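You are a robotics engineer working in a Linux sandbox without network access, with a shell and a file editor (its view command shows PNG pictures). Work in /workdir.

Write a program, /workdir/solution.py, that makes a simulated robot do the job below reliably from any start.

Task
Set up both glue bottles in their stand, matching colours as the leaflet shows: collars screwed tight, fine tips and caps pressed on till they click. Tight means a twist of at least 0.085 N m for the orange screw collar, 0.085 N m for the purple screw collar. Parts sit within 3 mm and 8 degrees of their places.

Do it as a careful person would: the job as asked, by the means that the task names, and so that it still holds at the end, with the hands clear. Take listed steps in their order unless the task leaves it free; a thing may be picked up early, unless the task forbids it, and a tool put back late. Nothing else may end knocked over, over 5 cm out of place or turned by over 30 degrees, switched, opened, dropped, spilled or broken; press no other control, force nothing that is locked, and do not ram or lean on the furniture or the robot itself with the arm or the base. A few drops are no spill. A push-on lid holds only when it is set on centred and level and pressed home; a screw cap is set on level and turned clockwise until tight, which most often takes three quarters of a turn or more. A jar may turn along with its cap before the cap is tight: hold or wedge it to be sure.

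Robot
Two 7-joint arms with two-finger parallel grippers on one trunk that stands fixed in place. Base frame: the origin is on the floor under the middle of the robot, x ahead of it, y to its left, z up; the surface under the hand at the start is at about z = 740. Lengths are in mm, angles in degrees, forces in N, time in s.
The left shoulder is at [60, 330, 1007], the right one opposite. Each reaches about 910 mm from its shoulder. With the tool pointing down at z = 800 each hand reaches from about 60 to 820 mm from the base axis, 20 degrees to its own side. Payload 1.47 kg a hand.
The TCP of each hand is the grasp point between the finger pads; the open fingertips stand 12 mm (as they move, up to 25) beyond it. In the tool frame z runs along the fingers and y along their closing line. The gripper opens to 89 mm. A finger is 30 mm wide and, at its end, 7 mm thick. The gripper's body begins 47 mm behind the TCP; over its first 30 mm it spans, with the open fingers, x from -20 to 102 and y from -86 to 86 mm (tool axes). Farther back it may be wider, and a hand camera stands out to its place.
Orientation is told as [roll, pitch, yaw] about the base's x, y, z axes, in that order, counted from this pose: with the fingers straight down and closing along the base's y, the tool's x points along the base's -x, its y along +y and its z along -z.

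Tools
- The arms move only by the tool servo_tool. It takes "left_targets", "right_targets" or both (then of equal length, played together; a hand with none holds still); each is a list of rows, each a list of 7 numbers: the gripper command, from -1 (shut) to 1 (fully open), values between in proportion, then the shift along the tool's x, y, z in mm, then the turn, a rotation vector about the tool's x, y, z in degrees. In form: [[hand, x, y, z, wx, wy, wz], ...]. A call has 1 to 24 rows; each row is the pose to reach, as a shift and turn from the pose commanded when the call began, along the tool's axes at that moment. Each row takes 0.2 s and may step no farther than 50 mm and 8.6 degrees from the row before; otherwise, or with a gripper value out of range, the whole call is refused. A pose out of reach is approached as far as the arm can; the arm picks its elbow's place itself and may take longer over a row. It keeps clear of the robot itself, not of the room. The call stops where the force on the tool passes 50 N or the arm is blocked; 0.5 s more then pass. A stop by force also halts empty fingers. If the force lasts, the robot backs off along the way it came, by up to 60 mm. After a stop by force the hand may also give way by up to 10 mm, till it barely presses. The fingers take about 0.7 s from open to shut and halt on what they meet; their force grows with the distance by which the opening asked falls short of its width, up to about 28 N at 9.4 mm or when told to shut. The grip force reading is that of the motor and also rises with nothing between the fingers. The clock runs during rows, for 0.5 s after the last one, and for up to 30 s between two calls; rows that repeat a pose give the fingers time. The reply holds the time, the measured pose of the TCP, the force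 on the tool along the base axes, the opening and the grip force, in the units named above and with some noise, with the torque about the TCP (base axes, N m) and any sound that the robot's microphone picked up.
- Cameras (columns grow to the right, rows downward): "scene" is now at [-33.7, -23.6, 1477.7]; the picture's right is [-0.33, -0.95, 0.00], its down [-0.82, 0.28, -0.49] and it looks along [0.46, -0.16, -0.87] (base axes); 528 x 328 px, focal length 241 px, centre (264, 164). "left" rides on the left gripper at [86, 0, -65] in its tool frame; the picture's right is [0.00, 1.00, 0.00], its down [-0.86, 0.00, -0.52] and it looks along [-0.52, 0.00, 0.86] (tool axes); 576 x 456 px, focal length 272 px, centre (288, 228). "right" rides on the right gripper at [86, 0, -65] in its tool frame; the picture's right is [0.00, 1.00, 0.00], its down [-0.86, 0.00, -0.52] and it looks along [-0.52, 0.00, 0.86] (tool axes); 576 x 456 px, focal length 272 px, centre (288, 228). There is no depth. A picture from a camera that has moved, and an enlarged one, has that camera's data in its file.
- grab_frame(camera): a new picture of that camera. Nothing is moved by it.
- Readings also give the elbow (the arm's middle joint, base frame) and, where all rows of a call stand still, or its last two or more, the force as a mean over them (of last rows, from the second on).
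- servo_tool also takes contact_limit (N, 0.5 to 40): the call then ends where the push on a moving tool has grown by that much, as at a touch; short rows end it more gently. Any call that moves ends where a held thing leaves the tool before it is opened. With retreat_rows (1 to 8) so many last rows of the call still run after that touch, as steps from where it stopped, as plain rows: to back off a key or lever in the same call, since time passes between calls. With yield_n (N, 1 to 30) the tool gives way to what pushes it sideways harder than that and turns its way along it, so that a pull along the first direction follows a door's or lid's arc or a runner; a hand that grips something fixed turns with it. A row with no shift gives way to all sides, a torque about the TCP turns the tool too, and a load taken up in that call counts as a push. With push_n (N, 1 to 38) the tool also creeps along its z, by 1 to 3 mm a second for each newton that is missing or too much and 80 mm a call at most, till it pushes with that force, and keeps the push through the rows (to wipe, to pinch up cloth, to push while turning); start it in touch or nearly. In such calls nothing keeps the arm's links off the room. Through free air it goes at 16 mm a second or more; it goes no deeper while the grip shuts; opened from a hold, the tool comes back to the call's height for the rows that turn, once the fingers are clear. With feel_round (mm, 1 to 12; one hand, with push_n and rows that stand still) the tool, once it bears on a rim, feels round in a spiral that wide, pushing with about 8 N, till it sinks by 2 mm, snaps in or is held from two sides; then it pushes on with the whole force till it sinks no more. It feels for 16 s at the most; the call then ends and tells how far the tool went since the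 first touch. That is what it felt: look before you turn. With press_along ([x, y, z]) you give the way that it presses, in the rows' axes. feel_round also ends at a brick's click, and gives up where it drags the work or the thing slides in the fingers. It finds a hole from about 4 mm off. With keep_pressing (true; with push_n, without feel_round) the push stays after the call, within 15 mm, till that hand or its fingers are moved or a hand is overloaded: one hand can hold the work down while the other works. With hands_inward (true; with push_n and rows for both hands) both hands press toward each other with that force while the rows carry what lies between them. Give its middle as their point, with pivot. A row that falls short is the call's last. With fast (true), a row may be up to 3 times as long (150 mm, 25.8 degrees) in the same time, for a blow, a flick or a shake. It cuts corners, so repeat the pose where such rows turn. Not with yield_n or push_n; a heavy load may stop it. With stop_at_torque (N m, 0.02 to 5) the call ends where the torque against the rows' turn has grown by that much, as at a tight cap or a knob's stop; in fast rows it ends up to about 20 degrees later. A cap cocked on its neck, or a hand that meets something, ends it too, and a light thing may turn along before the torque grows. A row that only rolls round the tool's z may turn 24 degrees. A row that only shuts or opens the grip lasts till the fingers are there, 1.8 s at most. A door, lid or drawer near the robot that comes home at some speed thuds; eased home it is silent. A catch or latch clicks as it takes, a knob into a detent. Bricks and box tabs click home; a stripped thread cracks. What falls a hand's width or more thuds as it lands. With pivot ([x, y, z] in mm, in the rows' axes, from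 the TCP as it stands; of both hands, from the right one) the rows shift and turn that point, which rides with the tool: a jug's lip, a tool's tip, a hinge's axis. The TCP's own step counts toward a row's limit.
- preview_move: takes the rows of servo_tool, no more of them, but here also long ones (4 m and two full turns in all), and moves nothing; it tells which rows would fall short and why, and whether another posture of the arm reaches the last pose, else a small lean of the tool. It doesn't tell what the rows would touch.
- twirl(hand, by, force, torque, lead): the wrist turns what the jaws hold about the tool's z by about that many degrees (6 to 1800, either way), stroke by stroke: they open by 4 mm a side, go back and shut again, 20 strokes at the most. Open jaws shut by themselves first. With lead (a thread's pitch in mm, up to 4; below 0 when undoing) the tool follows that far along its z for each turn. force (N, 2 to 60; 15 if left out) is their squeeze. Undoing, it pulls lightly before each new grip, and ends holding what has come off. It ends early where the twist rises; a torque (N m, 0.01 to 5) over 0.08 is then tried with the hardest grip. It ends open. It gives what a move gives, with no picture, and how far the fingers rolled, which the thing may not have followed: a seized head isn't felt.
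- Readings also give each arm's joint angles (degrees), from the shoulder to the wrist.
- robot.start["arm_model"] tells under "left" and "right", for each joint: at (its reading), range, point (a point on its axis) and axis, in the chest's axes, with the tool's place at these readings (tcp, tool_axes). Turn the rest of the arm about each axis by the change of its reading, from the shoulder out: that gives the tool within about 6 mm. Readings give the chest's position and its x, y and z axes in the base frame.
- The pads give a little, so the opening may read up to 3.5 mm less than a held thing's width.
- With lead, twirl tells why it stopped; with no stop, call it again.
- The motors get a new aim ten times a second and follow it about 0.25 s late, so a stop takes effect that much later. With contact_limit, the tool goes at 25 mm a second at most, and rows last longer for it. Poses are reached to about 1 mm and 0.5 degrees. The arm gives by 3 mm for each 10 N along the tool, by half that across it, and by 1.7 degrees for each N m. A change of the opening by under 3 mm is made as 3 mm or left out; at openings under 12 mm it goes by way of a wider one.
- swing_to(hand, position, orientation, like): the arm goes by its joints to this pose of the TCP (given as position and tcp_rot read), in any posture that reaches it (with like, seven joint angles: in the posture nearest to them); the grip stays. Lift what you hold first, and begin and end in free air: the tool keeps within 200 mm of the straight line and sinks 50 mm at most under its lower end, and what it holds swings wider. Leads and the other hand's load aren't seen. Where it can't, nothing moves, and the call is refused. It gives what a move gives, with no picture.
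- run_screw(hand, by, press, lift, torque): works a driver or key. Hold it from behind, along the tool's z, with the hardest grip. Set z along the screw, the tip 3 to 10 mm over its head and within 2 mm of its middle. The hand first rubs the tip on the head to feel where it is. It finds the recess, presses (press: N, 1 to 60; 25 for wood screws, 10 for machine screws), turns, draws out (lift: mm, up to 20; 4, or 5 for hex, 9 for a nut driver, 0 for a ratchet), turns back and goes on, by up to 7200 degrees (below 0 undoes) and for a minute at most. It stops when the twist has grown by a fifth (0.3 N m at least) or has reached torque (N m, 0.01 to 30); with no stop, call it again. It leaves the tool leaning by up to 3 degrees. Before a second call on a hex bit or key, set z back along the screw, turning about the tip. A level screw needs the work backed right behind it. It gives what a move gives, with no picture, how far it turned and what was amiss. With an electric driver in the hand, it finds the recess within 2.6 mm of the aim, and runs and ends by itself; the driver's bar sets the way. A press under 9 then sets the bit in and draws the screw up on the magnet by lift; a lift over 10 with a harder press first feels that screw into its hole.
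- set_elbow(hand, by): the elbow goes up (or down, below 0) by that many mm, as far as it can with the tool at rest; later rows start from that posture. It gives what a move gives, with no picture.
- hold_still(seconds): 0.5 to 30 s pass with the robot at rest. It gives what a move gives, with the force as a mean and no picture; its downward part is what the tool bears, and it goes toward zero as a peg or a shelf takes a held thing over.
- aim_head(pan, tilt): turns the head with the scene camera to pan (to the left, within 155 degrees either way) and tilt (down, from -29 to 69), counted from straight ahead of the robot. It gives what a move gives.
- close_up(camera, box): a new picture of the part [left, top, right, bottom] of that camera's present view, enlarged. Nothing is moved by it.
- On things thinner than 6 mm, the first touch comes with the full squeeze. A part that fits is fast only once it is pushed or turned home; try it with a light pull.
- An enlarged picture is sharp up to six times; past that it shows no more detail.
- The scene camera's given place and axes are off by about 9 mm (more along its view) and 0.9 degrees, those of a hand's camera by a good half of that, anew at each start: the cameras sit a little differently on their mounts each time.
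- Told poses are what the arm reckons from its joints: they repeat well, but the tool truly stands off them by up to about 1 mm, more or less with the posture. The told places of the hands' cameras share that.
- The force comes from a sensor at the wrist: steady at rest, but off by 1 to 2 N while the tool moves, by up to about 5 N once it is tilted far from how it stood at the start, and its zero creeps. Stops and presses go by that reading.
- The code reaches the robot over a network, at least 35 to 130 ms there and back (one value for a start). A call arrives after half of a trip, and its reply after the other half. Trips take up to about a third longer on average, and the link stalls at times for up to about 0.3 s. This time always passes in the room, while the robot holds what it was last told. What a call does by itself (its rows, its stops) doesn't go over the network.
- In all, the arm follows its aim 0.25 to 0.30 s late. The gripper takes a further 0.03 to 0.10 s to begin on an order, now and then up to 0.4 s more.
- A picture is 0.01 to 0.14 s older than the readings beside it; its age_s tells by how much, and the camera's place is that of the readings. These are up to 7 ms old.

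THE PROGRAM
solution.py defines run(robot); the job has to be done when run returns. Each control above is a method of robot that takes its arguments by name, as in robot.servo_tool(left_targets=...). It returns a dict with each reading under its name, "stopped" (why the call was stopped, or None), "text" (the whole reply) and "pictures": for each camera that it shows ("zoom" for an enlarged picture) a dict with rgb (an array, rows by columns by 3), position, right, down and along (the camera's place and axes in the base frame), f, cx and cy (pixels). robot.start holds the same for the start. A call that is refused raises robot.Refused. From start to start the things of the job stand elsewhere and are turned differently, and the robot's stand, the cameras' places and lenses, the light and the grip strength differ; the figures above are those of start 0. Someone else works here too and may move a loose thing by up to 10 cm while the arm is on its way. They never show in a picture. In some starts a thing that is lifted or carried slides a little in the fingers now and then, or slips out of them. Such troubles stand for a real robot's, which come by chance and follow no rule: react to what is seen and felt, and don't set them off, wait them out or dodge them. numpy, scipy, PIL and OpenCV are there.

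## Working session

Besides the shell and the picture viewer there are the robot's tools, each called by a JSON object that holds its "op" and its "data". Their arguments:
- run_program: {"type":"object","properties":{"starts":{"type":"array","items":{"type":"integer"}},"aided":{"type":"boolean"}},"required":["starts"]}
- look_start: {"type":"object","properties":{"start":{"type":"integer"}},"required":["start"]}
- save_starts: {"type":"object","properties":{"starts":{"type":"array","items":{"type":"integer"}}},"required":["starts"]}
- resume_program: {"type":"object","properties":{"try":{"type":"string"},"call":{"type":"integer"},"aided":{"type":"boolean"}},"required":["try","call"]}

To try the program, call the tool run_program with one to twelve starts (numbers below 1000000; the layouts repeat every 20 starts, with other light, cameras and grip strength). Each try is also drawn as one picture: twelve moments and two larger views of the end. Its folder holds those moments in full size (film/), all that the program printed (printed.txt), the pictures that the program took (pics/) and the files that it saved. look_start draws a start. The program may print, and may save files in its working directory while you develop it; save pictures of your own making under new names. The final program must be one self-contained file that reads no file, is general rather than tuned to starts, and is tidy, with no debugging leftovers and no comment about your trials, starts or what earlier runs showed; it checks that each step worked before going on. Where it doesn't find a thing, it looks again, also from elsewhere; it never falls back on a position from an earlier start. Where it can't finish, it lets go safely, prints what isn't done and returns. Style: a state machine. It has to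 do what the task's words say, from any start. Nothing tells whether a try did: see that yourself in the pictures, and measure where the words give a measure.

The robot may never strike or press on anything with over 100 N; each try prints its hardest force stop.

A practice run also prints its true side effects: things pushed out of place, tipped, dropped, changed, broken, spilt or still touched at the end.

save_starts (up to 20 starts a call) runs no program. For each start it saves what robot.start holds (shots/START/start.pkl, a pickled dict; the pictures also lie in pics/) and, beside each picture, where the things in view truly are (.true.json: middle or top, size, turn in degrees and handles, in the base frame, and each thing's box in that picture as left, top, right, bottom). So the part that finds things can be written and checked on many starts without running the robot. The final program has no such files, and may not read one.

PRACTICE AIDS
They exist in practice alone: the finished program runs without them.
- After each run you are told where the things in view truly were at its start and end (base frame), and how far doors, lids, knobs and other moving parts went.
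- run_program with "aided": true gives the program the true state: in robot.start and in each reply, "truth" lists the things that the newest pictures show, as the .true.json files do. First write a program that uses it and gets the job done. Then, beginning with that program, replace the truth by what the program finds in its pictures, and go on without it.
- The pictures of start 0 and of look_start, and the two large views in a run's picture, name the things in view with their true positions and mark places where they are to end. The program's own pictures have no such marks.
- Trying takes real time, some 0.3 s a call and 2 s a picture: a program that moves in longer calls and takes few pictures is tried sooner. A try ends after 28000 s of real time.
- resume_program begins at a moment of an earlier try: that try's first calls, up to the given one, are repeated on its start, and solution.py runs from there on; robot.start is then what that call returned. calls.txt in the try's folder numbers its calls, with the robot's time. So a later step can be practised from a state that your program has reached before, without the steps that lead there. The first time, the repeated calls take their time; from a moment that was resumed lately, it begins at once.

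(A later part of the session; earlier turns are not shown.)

{"op": "run_program", "data": {"starts": [1000,1001,1002,1003,1004,1005,1006,1007,1008,1009,1010,1011]}}

```text
start 1000: the program ran to its end; ended at 1322 s after 913 calls; force stops 0; side effects: none; picture: runs/041_start1000/film.png
truly, at the start (base frame, mm): orange label glue bottle middle [465.0, -248.0, 787.0], turned -125.0 degrees; purple label glue bottle middle [565.0, -231.0, 778.0], turned -159.0 degrees; orange screw collar middle [292.0, -2.0, 761.0], turned -7.0 degrees; orange fine tip middle [418.0, 109.0, 756.0], turned 68.0 degrees; orange tall cap middle [393.0, -405.0, 747.0], turned 104.0 degrees; purple screw collar middle [325.0, -400.0, 752.0], turned -55.0 degrees; purple tall cap middle [253.0, 172.0, 752.0], turned 112.0 degrees; glue bottle stand middle [430.0, -70.0, 763.0], turned -90.0 degrees; glue bottle leaflet middle [712.0, -109.0, 873.0], turned -92.0 degrees; glue parts board middle [395.0, -70.0, 749.0], turned -90.0 degrees; foam sticker f middle [540.0, -573.0, 754.0], turned -90.0 degrees; foam sticker p middle [618.0, -573.0, 754.0], turned -90.0 degrees; red foam heart middle [537.0, -639.0, 754.0], turned -90.0 degrees; foam sticker c middle [618.0, -639.0, 754.0], turned -90.0 degrees; foam sticker r middle [696.0, -573.0, 754.0], turned -90.0 degrees; foam sticker o middle [540.0, -705.0, 754.0], turned -90.0 degrees
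truly, at the end (base frame, mm): orange label glue bottle middle [430.0, -30.0, 793.0], turned 93.0 degrees; purple label glue bottle middle [429.0, -110.0, 793.0], turned -89.0 degrees; orange screw collar middle [430.0, -30.0, 832.0], turned -57.0 degrees; orange fine tip middle [430.0, -30.0, 854.0], turned -17.0 degrees; orange tall cap middle [430.0, -30.0, 862.0], turned 0.0 degrees; purple screw collar middle [429.0, -110.0, 832.0], turned -40.0 degrees; purple fine tip middle [429.0, -110.0, 854.0], turned -16.0 degrees; purple tall cap middle [429.0, -110.0, 862.0], turned -78.0 degrees; foam sticker f middle [540.0, -573.0, 754.0], turned -90.0 degrees; red foam heart middle [537.0, -639.0, 754.0], turned -90.0 degrees; foam sticker o middle [540.0, -705.0, 754.0], turned -90.0 degrees; foam sticker p middle [618.0, -573.0, 754.0], turned -90.0 degrees; foam sticker c middle [618.0, -639.0, 754.0], turned -90.0 degrees; foam sticker n middle [618.0, -705.0, 754.0], turned -90.0 degrees
the orange bottle is in its place
the purple bottle is in its place
the orange collar is in its place
the purple collar is in its place
the orange tip is in its place
the purple tip is in its place
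the orange cap is in its place
PICK: the purple cap is not where it was
the purple cap is in its place
the orange cap is in its place
both glue bottles are set up

start 1001: the program ran to its end; ended at 1205 s after 836 calls; force stops 0; side effects: none; picture: runs/041_start1001/film.png
truly, at the start (base frame, mm): orange label glue bottle middle [541.0, -243.0, 787.0], turned -106.0 degrees; purple label glue bottle middle [533.0, 176.0, 787.0], turned -34.0 degrees; orange screw collar middle [443.0, 68.0, 761.0], turned 45.0 degrees; orange fine tip middle [319.0, -116.0, 756.0], turned -131.0 degrees; orange tall cap middle [491.0, -300.0, 756.0], turned -167.0 degrees; purple screw collar middle [349.0, -386.0, 752.0], turned -125.0 degrees; purple fine tip middle [368.0, -348.0, 756.0], turned 10.0 degrees; purple tall cap middle [455.0, 165.0, 756.0], turned 117.0 degrees; glue bottle stand middle [480.0, -70.0, 763.0], turned -90.0 degrees; glue parts board middle [445.0, -70.0, 749.0], turned -90.0 degrees; foam sticker f middle [590.0, -573.0, 754.0], turned -90.0 degrees; red foam heart middle [587.0, -639.0, 754.0], turned -90.0 degrees; foam sticker p middle [668.0, -573.0, 754.0], turned -90.0 degrees; glue bottle leaflet middle [749.0, -147.0, 873.0], turned -93.0 degrees; foam sticker o middle [590.0, -705.0, 754.0], turned -90.0 degrees; foam sticker c middle [668.0, -639.0, 754.0], turned -90.0 degrees
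truly, at the end (base frame, mm): orange label glue bottle middle [480.0, -29.0, 793.0], turned 93.0 degrees; purple label glue bottle middle [479.0, -110.0, 793.0], turned 92.0 degrees; orange screw collar middle [480.0, -29.0, 832.0], turned 86.0 degrees; orange fine tip middle [480.0, -29.0, 854.0], turned 18.0 degrees; orange tall cap middle [480.0, -29.0, 862.0], turned 17.0 degrees; purple screw collar middle [479.0, -110.0, 832.0], turned -38.0 degrees; purple fine tip middle [479.0, -110.0, 854.0], turned 163.0 degrees; purple tall cap middle [479.0, -110.0, 862.0], turned -13.0 degrees; foam sticker f middle [590.0, -573.0, 754.0], turned -90.0 degrees; red foam heart middle [587.0, -639.0, 754.0], turned -90.0 degrees; foam sticker o middle [590.0, -705.0, 754.0], turned -90.0 degrees
the orange bottle is in its place
the purple bottle is in its place
the orange collar is in its place
the purple collar is in its place
the orange tip is in its place
the purple tip is in its place
the orange cap is in its place
the purple cap is in its place
the orange cap is in its place
both glue bottles are set up

start 1002: the program ran to its end; ended at 1218 s after 871 calls; force stops 0; side effects: none; picture: runs/041_start1002/film.png
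truly, at the start (base frame, mm): orange label glue bottle middle [493.0, -208.0, 787.0], turned -176.0 degrees; purple label glue bottle middle [500.0, 273.0, 787.0], turned 51.0 degrees; orange screw collar middle [322.0, -49.0, 761.0], turned -166.0 degrees; orange fine tip middle [321.0, 331.0, 756.0], turned -164.0 degrees; orange tall cap middle [361.0, -237.0, 747.0], turned -106.0 degrees; purple screw collar middle [420.0, -97.0, 761.0], turned -144.0 degrees; purple fine tip middle [288.0, 45.0, 756.0], turned 137.0 degrees; purple tall cap middle [271.0, 327.0, 756.0], turned -90.0 degrees; glue bottle stand middle [430.0, 80.0, 763.0], turned -90.0 degrees; glue parts board middle [395.0, 80.0, 749.0], turned -90.0 degrees; glue bottle leaflet middle [687.0, -38.0, 873.0], turned -101.0 degrees; foam sticker f middle [540.0, -423.0, 754.0], turned -90.0 degrees; red foam heart middle [537.0, -489.0, 754.0], turned -90.0 degrees; foam sticker p middle [618.0, -423.0, 754.0], turned -90.0 degrees
truly, at the end (base frame, mm): orange label glue bottle middle [430.0, 121.0, 793.0], turned 91.0 degrees; purple label glue bottle middle [430.0, 40.0, 793.0], turned 90.0 degrees; orange screw collar middle [430.0, 121.0, 832.0], turned -98.0 degrees; orange fine tip middle [430.0, 121.0, 854.0], turned -17.0 degrees; orange tall cap middle [430.0, 121.0, 862.0], turned 180.0 degrees; purple screw collar middle [430.0, 40.0, 832.0], turned 178.0 degrees; purple fine tip middle [430.0, 40.0, 854.0], turned 18.0 degrees; purple tall cap middle [430.0, 40.0, 862.0], turned -14.0 degrees; foam sticker o middle [540.0, -555.0, 754.0], turned -90.0 degrees; red foam heart middle [537.0, -489.0, 754.0], turned -90.0 degrees; foam sticker f middle [540.0, -423.0, 754.0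], turned -90.0 degrees; foam sticker n middle [618.0, -555.0, 754.0], turned -90.0 degrees; foam sticker c middle [618.0, -489.0, 754.0], turned -90.0 degrees; foam sticker p middle [618.0, -423.0, 754.0], turned -90.0 degrees
the orange bottle is in its place
the purple bottle is in its place
the orange collar is in its place
the purple collar is in its place
the orange tip is in its place
the purple tip is in its place
the orange cap is in its place
the purple cap is in its place
the orange cap is in its place
both glue bottles are set up

start 1003: the program ran to its end; ended at 1148 s after 833 calls; force stops 0; side effects: none; picture: runs/041_start1003/film.png
truly, at the start (base frame, mm): orange label glue bottle middle [592.0, -84.0, 778.0], turned -103.0 degrees; purple label glue bottle middle [563.0, 252.0, 787.0], turned 65.0 degrees; orange screw collar middle [416.0, 336.0, 752.0], turned 57.0 degrees; orange fine tip middle [472.0, 245.0, 756.0], turned -103.0 degrees; orange tall cap middle [446.0, -143.0, 756.0], turned -78.0 degrees; purple screw collar middle [406.0, -218.0, 761.0], turned 69.0 degrees; purple fine tip middle [342.0, -112.0, 756.0], turned 16.0 degrees; purple tall cap middle [373.0, 168.0, 756.0], turned -96.0 degrees; glue bottle stand middle [480.0, -20.0, 763.0], turned -90.0 degrees; glue parts board middle [445.0, -20.0, 749.0], turned -90.0 degrees; glue bottle leaflet middle [755.0, 30.0, 873.0], turned -95.0 degrees
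truly, at the end (base frame, mm): orange label glue bottle middle [481.0, 19.0, 793.0], turned 92.0 degrees; purple label glue bottle middle [480.0, -60.0, 793.0], turned 91.0 degrees; orange screw collar middle [481.0, 19.0, 832.0], turned 54.0 degrees; orange fine tip middle [481.0, 19.0, 854.0], turned -14.0 degrees; orange tall cap middle [481.0, 19.0, 862.0], turned -16.0 degrees; purple screw collar middle [480.0, -60.0, 832.0], turned 48.0 degrees; purple fine tip middle [480.0, -60.0, 854.0], turned 16.0 degrees; purple tall cap middle [480.0, -60.0, 862.0], turned -12.0 degrees; red foam heart middle [587.0, -589.0, 754.0], turned -90.0 degrees; foam sticker f middle [590.0, -523.0, 754.0], turned -90.0 degrees; foam sticker o middle [590.0, -655.0, 754.0], turned -90.0 degrees
the orange bottle is in its place
the purple bottle is in its place
the orange collar is in its place
the purple collar is in its place
the orange tip is in its place
the purple tip is in its place
the orange cap is in its place
the purple cap is in its place
the orange cap is in its place
both glue bottles are set up

start 1004: the program ran to its end; ended at 1256 s after 898 calls; force stops 0; side effects: none; picture: runs/041_start1004/film.png
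truly, at the start (base frame, mm): orange label glue bottle middle [614.0, -222.0, 762.0], turned -103.0 degrees; purple label glue bottle middle [550.0, -65.0, 787.0], turned -126.0 degrees; orange screw collar middle [322.0, 6.0, 761.0], turned -142.0 degrees; orange fine tip middle [481.0, 245.0, 756.0], turned -61.0 degrees; orange tall cap middle [465.0, -143.0, 756.0], turned 20.0 degrees; purple screw collar middle [294.0, -52.0, 752.0], turned -41.0 degrees; purple fine tip middle [345.0, -225.0, 756.0], turned -5.0 degrees; purple tall cap middle [424.0, 153.0, 756.0], turned 33.0 degrees; glue bottle stand middle [480.0, -20.0, 763.0], turned -90.0 degrees; glue parts board middle [445.0, -20.0, 749.0], turned -90.0 degrees; glue bottle leaflet middle [754.0, -104.0, 873.0], turned -98.0 degrees; foam sticker f middle [590.0, -523.0, 754.0], turned -90.0 degrees
truly, at the end (base frame, mm): orange label glue bottle middle [479.0, 20.0, 793.0], turned -89.0 degrees; purple label glue bottle middle [480.0, -61.0, 793.0], turned 90.0 degrees; orange screw collar middle [479.0, 20.0, 832.0], turned -92.0 degrees; orange fine tip middle [479.0, 20.0, 854.0], turned -17.0 degrees; orange tall cap middle [479.0, 20.0, 862.0], turned -76.0 degrees; purple screw collar middle [480.0, -61.0, 832.0], turned -37.0 degrees; purple fine tip middle [480.0, -61.0, 854.0], turned -18.0 degrees; purple tall cap middle [480.0, -61.0, 862.0], turned 164.0 degrees; red foam heart middle [587.0, -589.0, 754.0], turned -90.0 degrees; foam sticker f middle [590.0, -523.0, 754.0], turned -90.0 degrees; foam sticker o middle [590.0, -655.0, 754.0], turned -90.0 degrees
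the orange bottle is in its place
the purple bottle is in its place
the orange collar is in its place
the purple collar is in its place
the orange tip is in its place
the purple tip is in its place
the orange cap is in its place
the purple cap is in its place
the orange cap is in its place
both glue bottles are set up

start 1005: the program ran to its end; ended at 1373 s after 965 calls; force stops 0; side effects: none; picture: runs/041_start1005/film.png
truly, at the start (base frame, mm): orange label glue bottle middle [674.0, 76.0, 752.0], turned 103.0 degrees; purple label glue bottle middle [664.0, 196.0, 752.0], turned 88.0 degrees; orange screw collar middle [369.0, 295.0, 761.0], turned 117.0 degrees; orange fine tip middle [548.0, 260.0, 756.0], turned -18.0 degrees; orange tall cap middle [402.0, -64.0, 756.0], turned -89.0 degrees; purple screw collar middle [393.0, 226.0, 761.0], turned -26.0 degrees; purple fine tip middle [500.0, 278.0, 756.0], turned -58.0 degrees; purple tall cap middle [345.0, 191.0, 747.0], turned 168.0 degrees; glue bottle stand middle [530.0, 130.0, 763.0], turned -90.0 degrees; glue parts board middle [495.0, 130.0, 749.0], turned -90.0 degrees; glue bottle leaflet middle [805.0, 210.0, 873.0], turned -86.0 degrees
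truly, at the end (base frame, mm): orange label glue bottle middle [530.0, 170.0, 793.0], turned -89.0 degrees; purple label glue bottle middle [530.0, 90.0, 793.0], turned -89.0 degrees; orange screw collar middle [530.0, 170.0, 832.0], turned 126.0 degrees; orange fine tip middle [530.0, 170.0, 854.0], turned -163.0 degrees; orange tall cap middle [530.0, 170.0, 862.0], turned 14.0 degrees; purple screw collar middle [530.0, 90.0, 832.0], turned -3.0 degrees; purple fine tip middle [530.0, 90.0, 854.0], turned 18.0 degrees; purple tall cap middle [530.0, 90.0, 862.0], turned -130.0 degrees; foam sticker o middle [640.0, -505.0, 754.0], turned -90.0 degrees
the orange bottle is in its place
the purple bottle is in its place
the orange collar is in its place
the purple collar is in its place
the orange tip is in its place
the purple tip is in its place
the orange cap is in its place
the purple cap is in its place
the orange cap is in its place
both glue bottles are set up

start 1006: the program ran to its end; ended at 1353 s after 933 calls; force stops 0; side effects: none; picture: runs/041_start1006/film.png
truly, at the start (base frame, mm): orange label glue bottle middle [641.0, -72.0, 778.0], turned -98.0 degrees; purple label glue bottle middle [568.0, 409.0, 787.0], turned 75.0 degrees; orange screw collar middle [399.0, 304.0, 761.0], turned -143.0 degrees; orange fine tip middle [395.0, 377.0, 756.0], turned -48.0 degrees; orange tall cap middle [407.0, -97.0, 756.0], turned 34.0 degrees; purple screw collar middle [448.0, -222.0, 752.0], turned 64.0 degrees; purple fine tip middle [376.0, -106.0, 756.0], turned -61.0 degrees; purple tall cap middle [386.0, 176.0, 756.0], turned 41.0 degrees; glue bottle stand middle [530.0, 130.0, 763.0], turned -90.0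 degrees; glue parts board middle [495.0, 130.0, 749.0], turned -90.0 degrees; foam sticker f middle [640.0, -373.0, 754.0], turned -90.0 degrees; glue bottle leaflet middle [791.0, 19.0, 873.0], turned -95.0 degrees
truly, at the end (base frame, mm): orange label glue bottle middle [530.0, 171.0, 793.0], turned -89.0 degrees; purple label glue bottle middle [530.0, 89.0, 793.0], turned 91.0 degrees; orange screw collar middle [530.0, 171.0, 832.0], turned -127.0 degrees; orange fine tip middle [530.0, 171.0, 854.0], turned -18.0 degrees; orange tall cap middle [530.0, 171.0, 862.0], turned -164.0 degrees; purple screw collar middle [530.0, 89.0, 832.0], turned 51.0 degrees; purple fine tip middle [530.0, 89.0, 854.0], turned -16.0 degrees; purple tall cap middle [530.0, 89.0, 862.0], turned 12.0 degrees; foam sticker o middle [640.0, -505.0, 754.0], turned -90.0 degrees
ALIGN: the orange bottle slipped out
the orange bottle is in its place
the purple bottle is in its place
the orange collar is in its place
the purple collar is in its place
the orange tip is in its place
the purple tip is in its place
the orange cap is in its place
the purple cap is in its place
the orange cap is in its place
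both glue bottles are set up

start 1007: the program ran to its end; ended at 1371 s after 968 calls; force stops 0; side effects: none; picture: runs/041_start1007/film.png
truly, at the start (base frame, mm): orange label glue bottle middle [497.0, -62.0, 787.0], turned 85.0 degrees; purple label glue bottle middle [513.0, 360.0, 787.0], turned 2.0 degrees; orange screw collar middle [290.0, 110.0, 761.0], turned 38.0 degrees; orange tall cap middle [315.0, -186.0, 747.0], turned -133.0 degrees; purple screw collar middle [292.0, -129.0, 761.0], turned -46.0 degrees; purple fine tip middle [299.0, -16.0, 756.0], turned -78.0 degrees; purple tall cap middle [343.0, 348.0, 756.0], turned -25.0 degrees; glue bottle stand middle [430.0, 130.0, 763.0], turned -90.0 degrees; glue parts board middle [395.0, 130.0, 749.0], turned -90.0 degrees; glue bottle leaflet middle [704.0, 229.0, 873.0], turned -89.0 degrees; foam sticker f middle [540.0, -373.0, 754.0], turned -90.0 degrees
truly, at the end (base frame, mm): orange label glue bottle middle [430.0, 170.0, 793.0], turned -89.0 degrees; purple label glue bottle middle [430.0, 90.0, 793.0], turned 91.0 degrees; orange screw collar middle [430.0, 170.0, 832.0], turned 92.0 degrees; orange fine tip middle [430.0, 170.0, 854.0], turned -161.0 degrees; orange tall cap middle [430.0, 170.0, 862.0], turned -46.0 degrees; purple screw collar middle [430.0, 90.0, 832.0], turned -89.0 degrees; purple fine tip middle [430.0, 90.0, 854.0], turned -18.0 degrees; purple tall cap middle [430.0, 90.0, 862.0], turned 13.0 degrees; foam sticker o middle [540.0, -505.0, 754.0], turned -90.0 degrees; red foam heart middle [537.0, -439.0, 754.0], turned -90.0 degrees; foam sticker f middle [540.0, -373.0, 754.0], turned -90.0 degrees; foam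 sticker n middle [618.0, -505.0, 754.0], turned -90.0 degrees; foam sticker c middle [618.0, -439.0, 754.0], turned -90.0 degrees
the orange bottle is in its place
the purple bottle is in its place
the orange collar is in its place
the purple collar is in its place
HAND_OVER: the orange tip cannot be handed over as it is held
PICK: the orange tip is not where it was
the orange tip is in its place
the purple tip is in its place
the orange cap is in its place
the purple cap is in its place
the orange cap is in its place
both glue bottles are set up

start 1008: the program ran to its end; ended at 1218 s after 851 calls; force stops 0; side effects: none; picture: runs/041_start1008/film.png
truly, at the start (base frame, mm): orange label glue bottle middle [521.0, -84.0, 787.0], turned -59.0 degrees; purple label glue bottle middle [562.0, 255.0, 778.0], turned -89.0 degrees; orange screw collar middle [229.0, 5.0, 752.0], turned 74.0 degrees; orange fine tip middle [328.0, 304.0, 756.0], turned 26.0 degrees; orange tall cap middle [355.0, -111.0, 756.0], turned -75.0 degrees; purple screw collar middle [294.0, 12.0, 761.0], turned 119.0 degrees; purple fine tip middle [320.0, -177.0, 756.0], turned 16.0 degrees; purple tall cap middle [266.0, 232.0, 756.0], turned 57.0 degrees; glue bottle stand middle [430.0, 80.0, 763.0], turned -90.0 degrees; glue parts board middle [395.0, 80.0, 749.0], turned -90.0 degrees; glue bottle leaflet middle [689.0, -12.0, 873.0], turned -99.0 degrees; foam sticker f middle [540.0, -423.0, 754.0], turned -90.0 degrees; foam sticker p middle [618.0, -423.0, 754.0], turned -90.0 degrees; red foam heart middle [537.0, -489.0, 754.0], turned -90.0 degrees; foam sticker c middle [618.0, -489.0, 754.0], turned -90.0 degrees
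truly, at the end (base frame, mm): orange label glue bottle middle [429.0, 120.0, 793.0], turned -89.0 degrees; purple label glue bottle middle [430.0, 39.0, 793.0], turned 91.0 degrees; orange screw collar middle [429.0, 120.0, 832.0], turned 145.0 degrees; orange fine tip middle [430.0, 120.0, 854.0], turned 17.0 degrees; orange tall cap middle [430.0, 120.0, 862.0], turned -13.0 degrees; purple screw collar middle [430.0, 39.0, 832.0], turned 71.0 degrees; purple fine tip middle [430.0, 39.0, 854.0], turned -18.0 degrees; purple tall cap middle [430.0, 39.0, 862.0], turned 167.0 degrees; foam sticker o middle [540.0, -555.0, 754.0], turned -90.0 degrees; red foam heart middle [537.0, -489.0, 754.0], turned -90.0 degrees; foam sticker f middle [540.0, -423.0, 754.0], turned -90.0 degrees; foam sticker n middle [618.0, -555.0, 754.0], turned -90.0 degrees; foam sticker c middle [618.0, -489.0, 754.0], turned -90.0 degrees; foam sticker p middle [618.0, -423.0, 754.0], turned -90.0 degrees
the orange bottle is in its place
the purple bottle is in its place
the orange collar is in its place
PICK: the purple collar is not where it was
the purple collar is in its place
the orange tip is in its place
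the purple tip is in its place
the orange cap is in its place
the purple cap is in its place
the orange cap is in its place
both glue bottles are set up

start 1009: the program ran to its end; ended at 1385 s after 979 calls; force stops 0; side effects: none; picture: runs/041_start1009/film.png
truly, at the start (base frame, mm): orange label glue bottle middle [601.0, -169.0, 787.0], turned -123.0 degrees; purple label glue bottle middle [670.0, -91.0, 787.0], turned 11.0 degrees; orange screw collar middle [462.0, 296.0, 761.0], turned -36.0 degrees; orange fine tip middle [583.0, 315.0, 756.0], turned -38.0 degrees; orange tall cap middle [554.0, -240.0, 756.0], turned -15.0 degrees; purple screw collar middle [511.0, -250.0, 761.0], turned 60.0 degrees; purple fine tip middle [425.0, -67.0, 756.0], turned -52.0 degrees; purple tall cap middle [477.0, 232.0, 756.0], turned -91.0 degrees; glue bottle stand middle [580.0, 30.0, 763.0], turned -90.0 degrees; glue parts board middle [545.0, 30.0, 749.0], turned -90.0 degrees
truly, at the end (base frame, mm): orange label glue bottle middle [580.0, 71.0, 793.0], turned 92.0 degrees; purple label glue bottle middle [579.0, -10.0, 793.0], turned -89.0 degrees; orange screw collar middle [580.0, 71.0, 832.0], turned -30.0 degrees; orange fine tip middle [580.0, 71.0, 854.0], turned -19.0 degrees; orange tall cap middle [580.0, 71.0, 862.0], turned -14.0 degrees; purple screw collar middle [579.0, -10.0, 832.0], turned 56.0 degrees; purple fine tip middle [579.0, -10.0, 854.0], turned -16.0 degrees; purple tall cap middle [579.0, -10.0, 862.0], turned -44.0 degrees
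the orange bottle is in its place
the purple bottle is in its place
the orange collar is in its place
the purple collar is in its place
PICK: the orange tip is not where it was
the orange tip is in its place
the purple tip is in its place
the orange cap is in its place
the purple cap is in its place
the orange cap is in its place
both glue bottles are set up

start 1010: the program ran to its end; ended at 1382 s after 961 calls; force stops 0; side effects: none; picture: runs/041_start1010/film.png
truly, at the start (base frame, mm): orange label glue bottle middle [578.0, -176.0, 787.0], turned 60.0 degrees; purple label glue bottle middle [603.0, 227.0, 787.0], turned 150.0 degrees; orange screw collar middle [372.0, 84.0, 761.0], turned -143.0 degrees; orange fine tip middle [405.0, 161.0, 756.0], turned -131.0 degrees; orange tall cap middle [495.0, -132.0, 756.0], turned 80.0 degrees; purple screw collar middle [498.0, -174.0, 761.0], turned -136.0 degrees; purple fine tip middle [424.0, -263.0, 749.0], turned -138.0 degrees; purple tall cap middle [394.0, 287.0, 756.0], turned 73.0 degrees; glue bottle stand middle [530.0, 30.0, 763.0], turned -90.0 degrees; glue parts board middle [495.0, 30.0, 749.0], turned -90.0 degrees; foam sticker f middle [640.0, -473.0, 754.0], turned -90.0 degrees; glue bottle leaflet middle [794.0, -100.0, 873.0], turned -76.0 degrees; red foam heart middle [637.0, -539.0, 754.0], turned -90.0 degrees; foam sticker p middle [718.0, -473.0, 754.0], turned -90.0 degrees
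truly, at the end (base frame, mm): orange label glue bottle middle [530.0, 69.0, 793.0], turned -88.0 degrees; purple label glue bottle middle [530.0, -11.0, 793.0], turned -88.0 degrees; orange screw collar middle [530.0, 69.0, 832.0], turned -108.0 degrees; orange fine tip middle [530.0, 69.0, 854.0], turned -15.0 degrees; orange tall cap middle [530.0, 69.0, 862.0], turned 15.0 degrees; purple screw collar middle [530.0, -11.0, 832.0], turned 171.0 degrees; purple fine tip middle [530.0, -11.0, 854.0], turned -19.0 degrees; purple tall cap middle [530.0, -11.0, 862.0], turned 44.0 degrees; red foam heart middle [637.0, -539.0, 754.0], turned -90.0 degrees; foam sticker o middle [640.0, -605.0, 754.0], turned -90.0 degrees
the orange bottle is in its place
the purple bottle is in its place
the orange collar is in its place
the purple collar is in its place
the orange tip is in its place
the purple tip is in its place
the orange cap is in its place
ALIGN: the purple cap slipped out
the purple cap is in its place
the orange cap is in its place
both glue bottles are set up

start 1011: the program ran to its end; ended at 1223 s after 852 calls; force stops 0; side effects: none; picture: runs/041_start1011/film.png
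truly, at the start (base frame, mm): orange label glue bottle middle [567.0, 76.0, 787.0], turned -60.0 degrees; purple label glue bottle middle [567.0, 232.0, 787.0], turned -1.0 degrees; orange screw collar middle [456.0, 346.0, 761.0], turned -23.0 degrees; orange fine tip middle [324.0, 273.0, 756.0], turned 139.0 degrees; orange tall cap middle [359.0, -75.0, 756.0], turned 102.0 degrees; purple screw collar middle [337.0, -208.0, 761.0], turned 13.0 degrees; purple fine tip middle [439.0, -112.0, 756.0], turned -2.0 degrees; purple tall cap middle [337.0, 154.0, 756.0], turned 124.0 degrees; glue bottle stand middle [480.0, 80.0, 763.0], turned -90.0 degrees; glue parts board middle [445.0, 80.0, 749.0], turned -90.0 degrees; foam sticker f middle [590.0, -423.0, 754.0], turned -90.0 degrees; glue bottle leaflet middle [770.0, 32.0, 873.0], turned -105.0 degrees
truly, at the end (base frame, mm): orange label glue bottle middle [480.0, 121.0, 793.0], turned 91.0 degrees; purple label glue bottle middle [480.0, 41.0, 793.0], turned 92.0 degrees; orange screw collar middle [480.0, 121.0, 832.0], turned -20.0 degrees; orange fine tip middle [480.0, 121.0, 854.0], turned 17.0 degrees; orange tall cap middle [480.0, 121.0, 862.0], turned 11.0 degrees; purple screw collar middle [480.0, 41.0, 832.0], turned -9.0 degrees; purple fine tip middle [480.0, 41.0, 854.0], turned -18.0 degrees; purple tall cap middle [480.0, 41.0, 862.0], turned 15.0 degrees; foam sticker o middle [590.0, -555.0, 754.0], turned -90.0 degrees; red foam heart middle [587.0, -489.0, 754.0], turned -90.0 degrees; foam sticker f middle [590.0, -423.0, 754.0], turned -90.0 degrees
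the orange bottle is in its place
the purple bottle is in its place
the orange collar is in its place
the purple collar is in its place
the orange tip is in its place
the purple tip is in its place
the orange cap is in its place
the purple cap is in its place
the orange cap is in its place
both glue bottles are set up
```

```bash
cd /workdir && cmp solution.py v/final_a.py && cmp solution.py runs/041_start1000/solution.py && echo "solution.py is the validated build"; ls runs/041_start1000; python - <<'E'
import glob,cv2,numpy as np,os
ims=[]
for r in sorted(glob.glob('runs/041_*')):
    z=sorted(glob.glob(r+'/pics/*zoom.png'),key=lambda f:int(os.path.basename(f).split('_')[0]))
    for f in (z[-3],z[-1]):
        im=cv2.resize(cv2.imread(f),(288,228),interpolation=cv2.INTER_AREA); cv2.putText(im,r[-4:],(4,16),0,.55,(0,140,0),2); ims.append(im)
cv2.imwrite('v/ends.png',np.vstack([np.hstack(ims[i:i+6]) for i in range(0,len(ims),6)]))
E
```

```text
solution.py is the validated build
calls.txt
film
film.png
pics
printed.txt
solution.py
```

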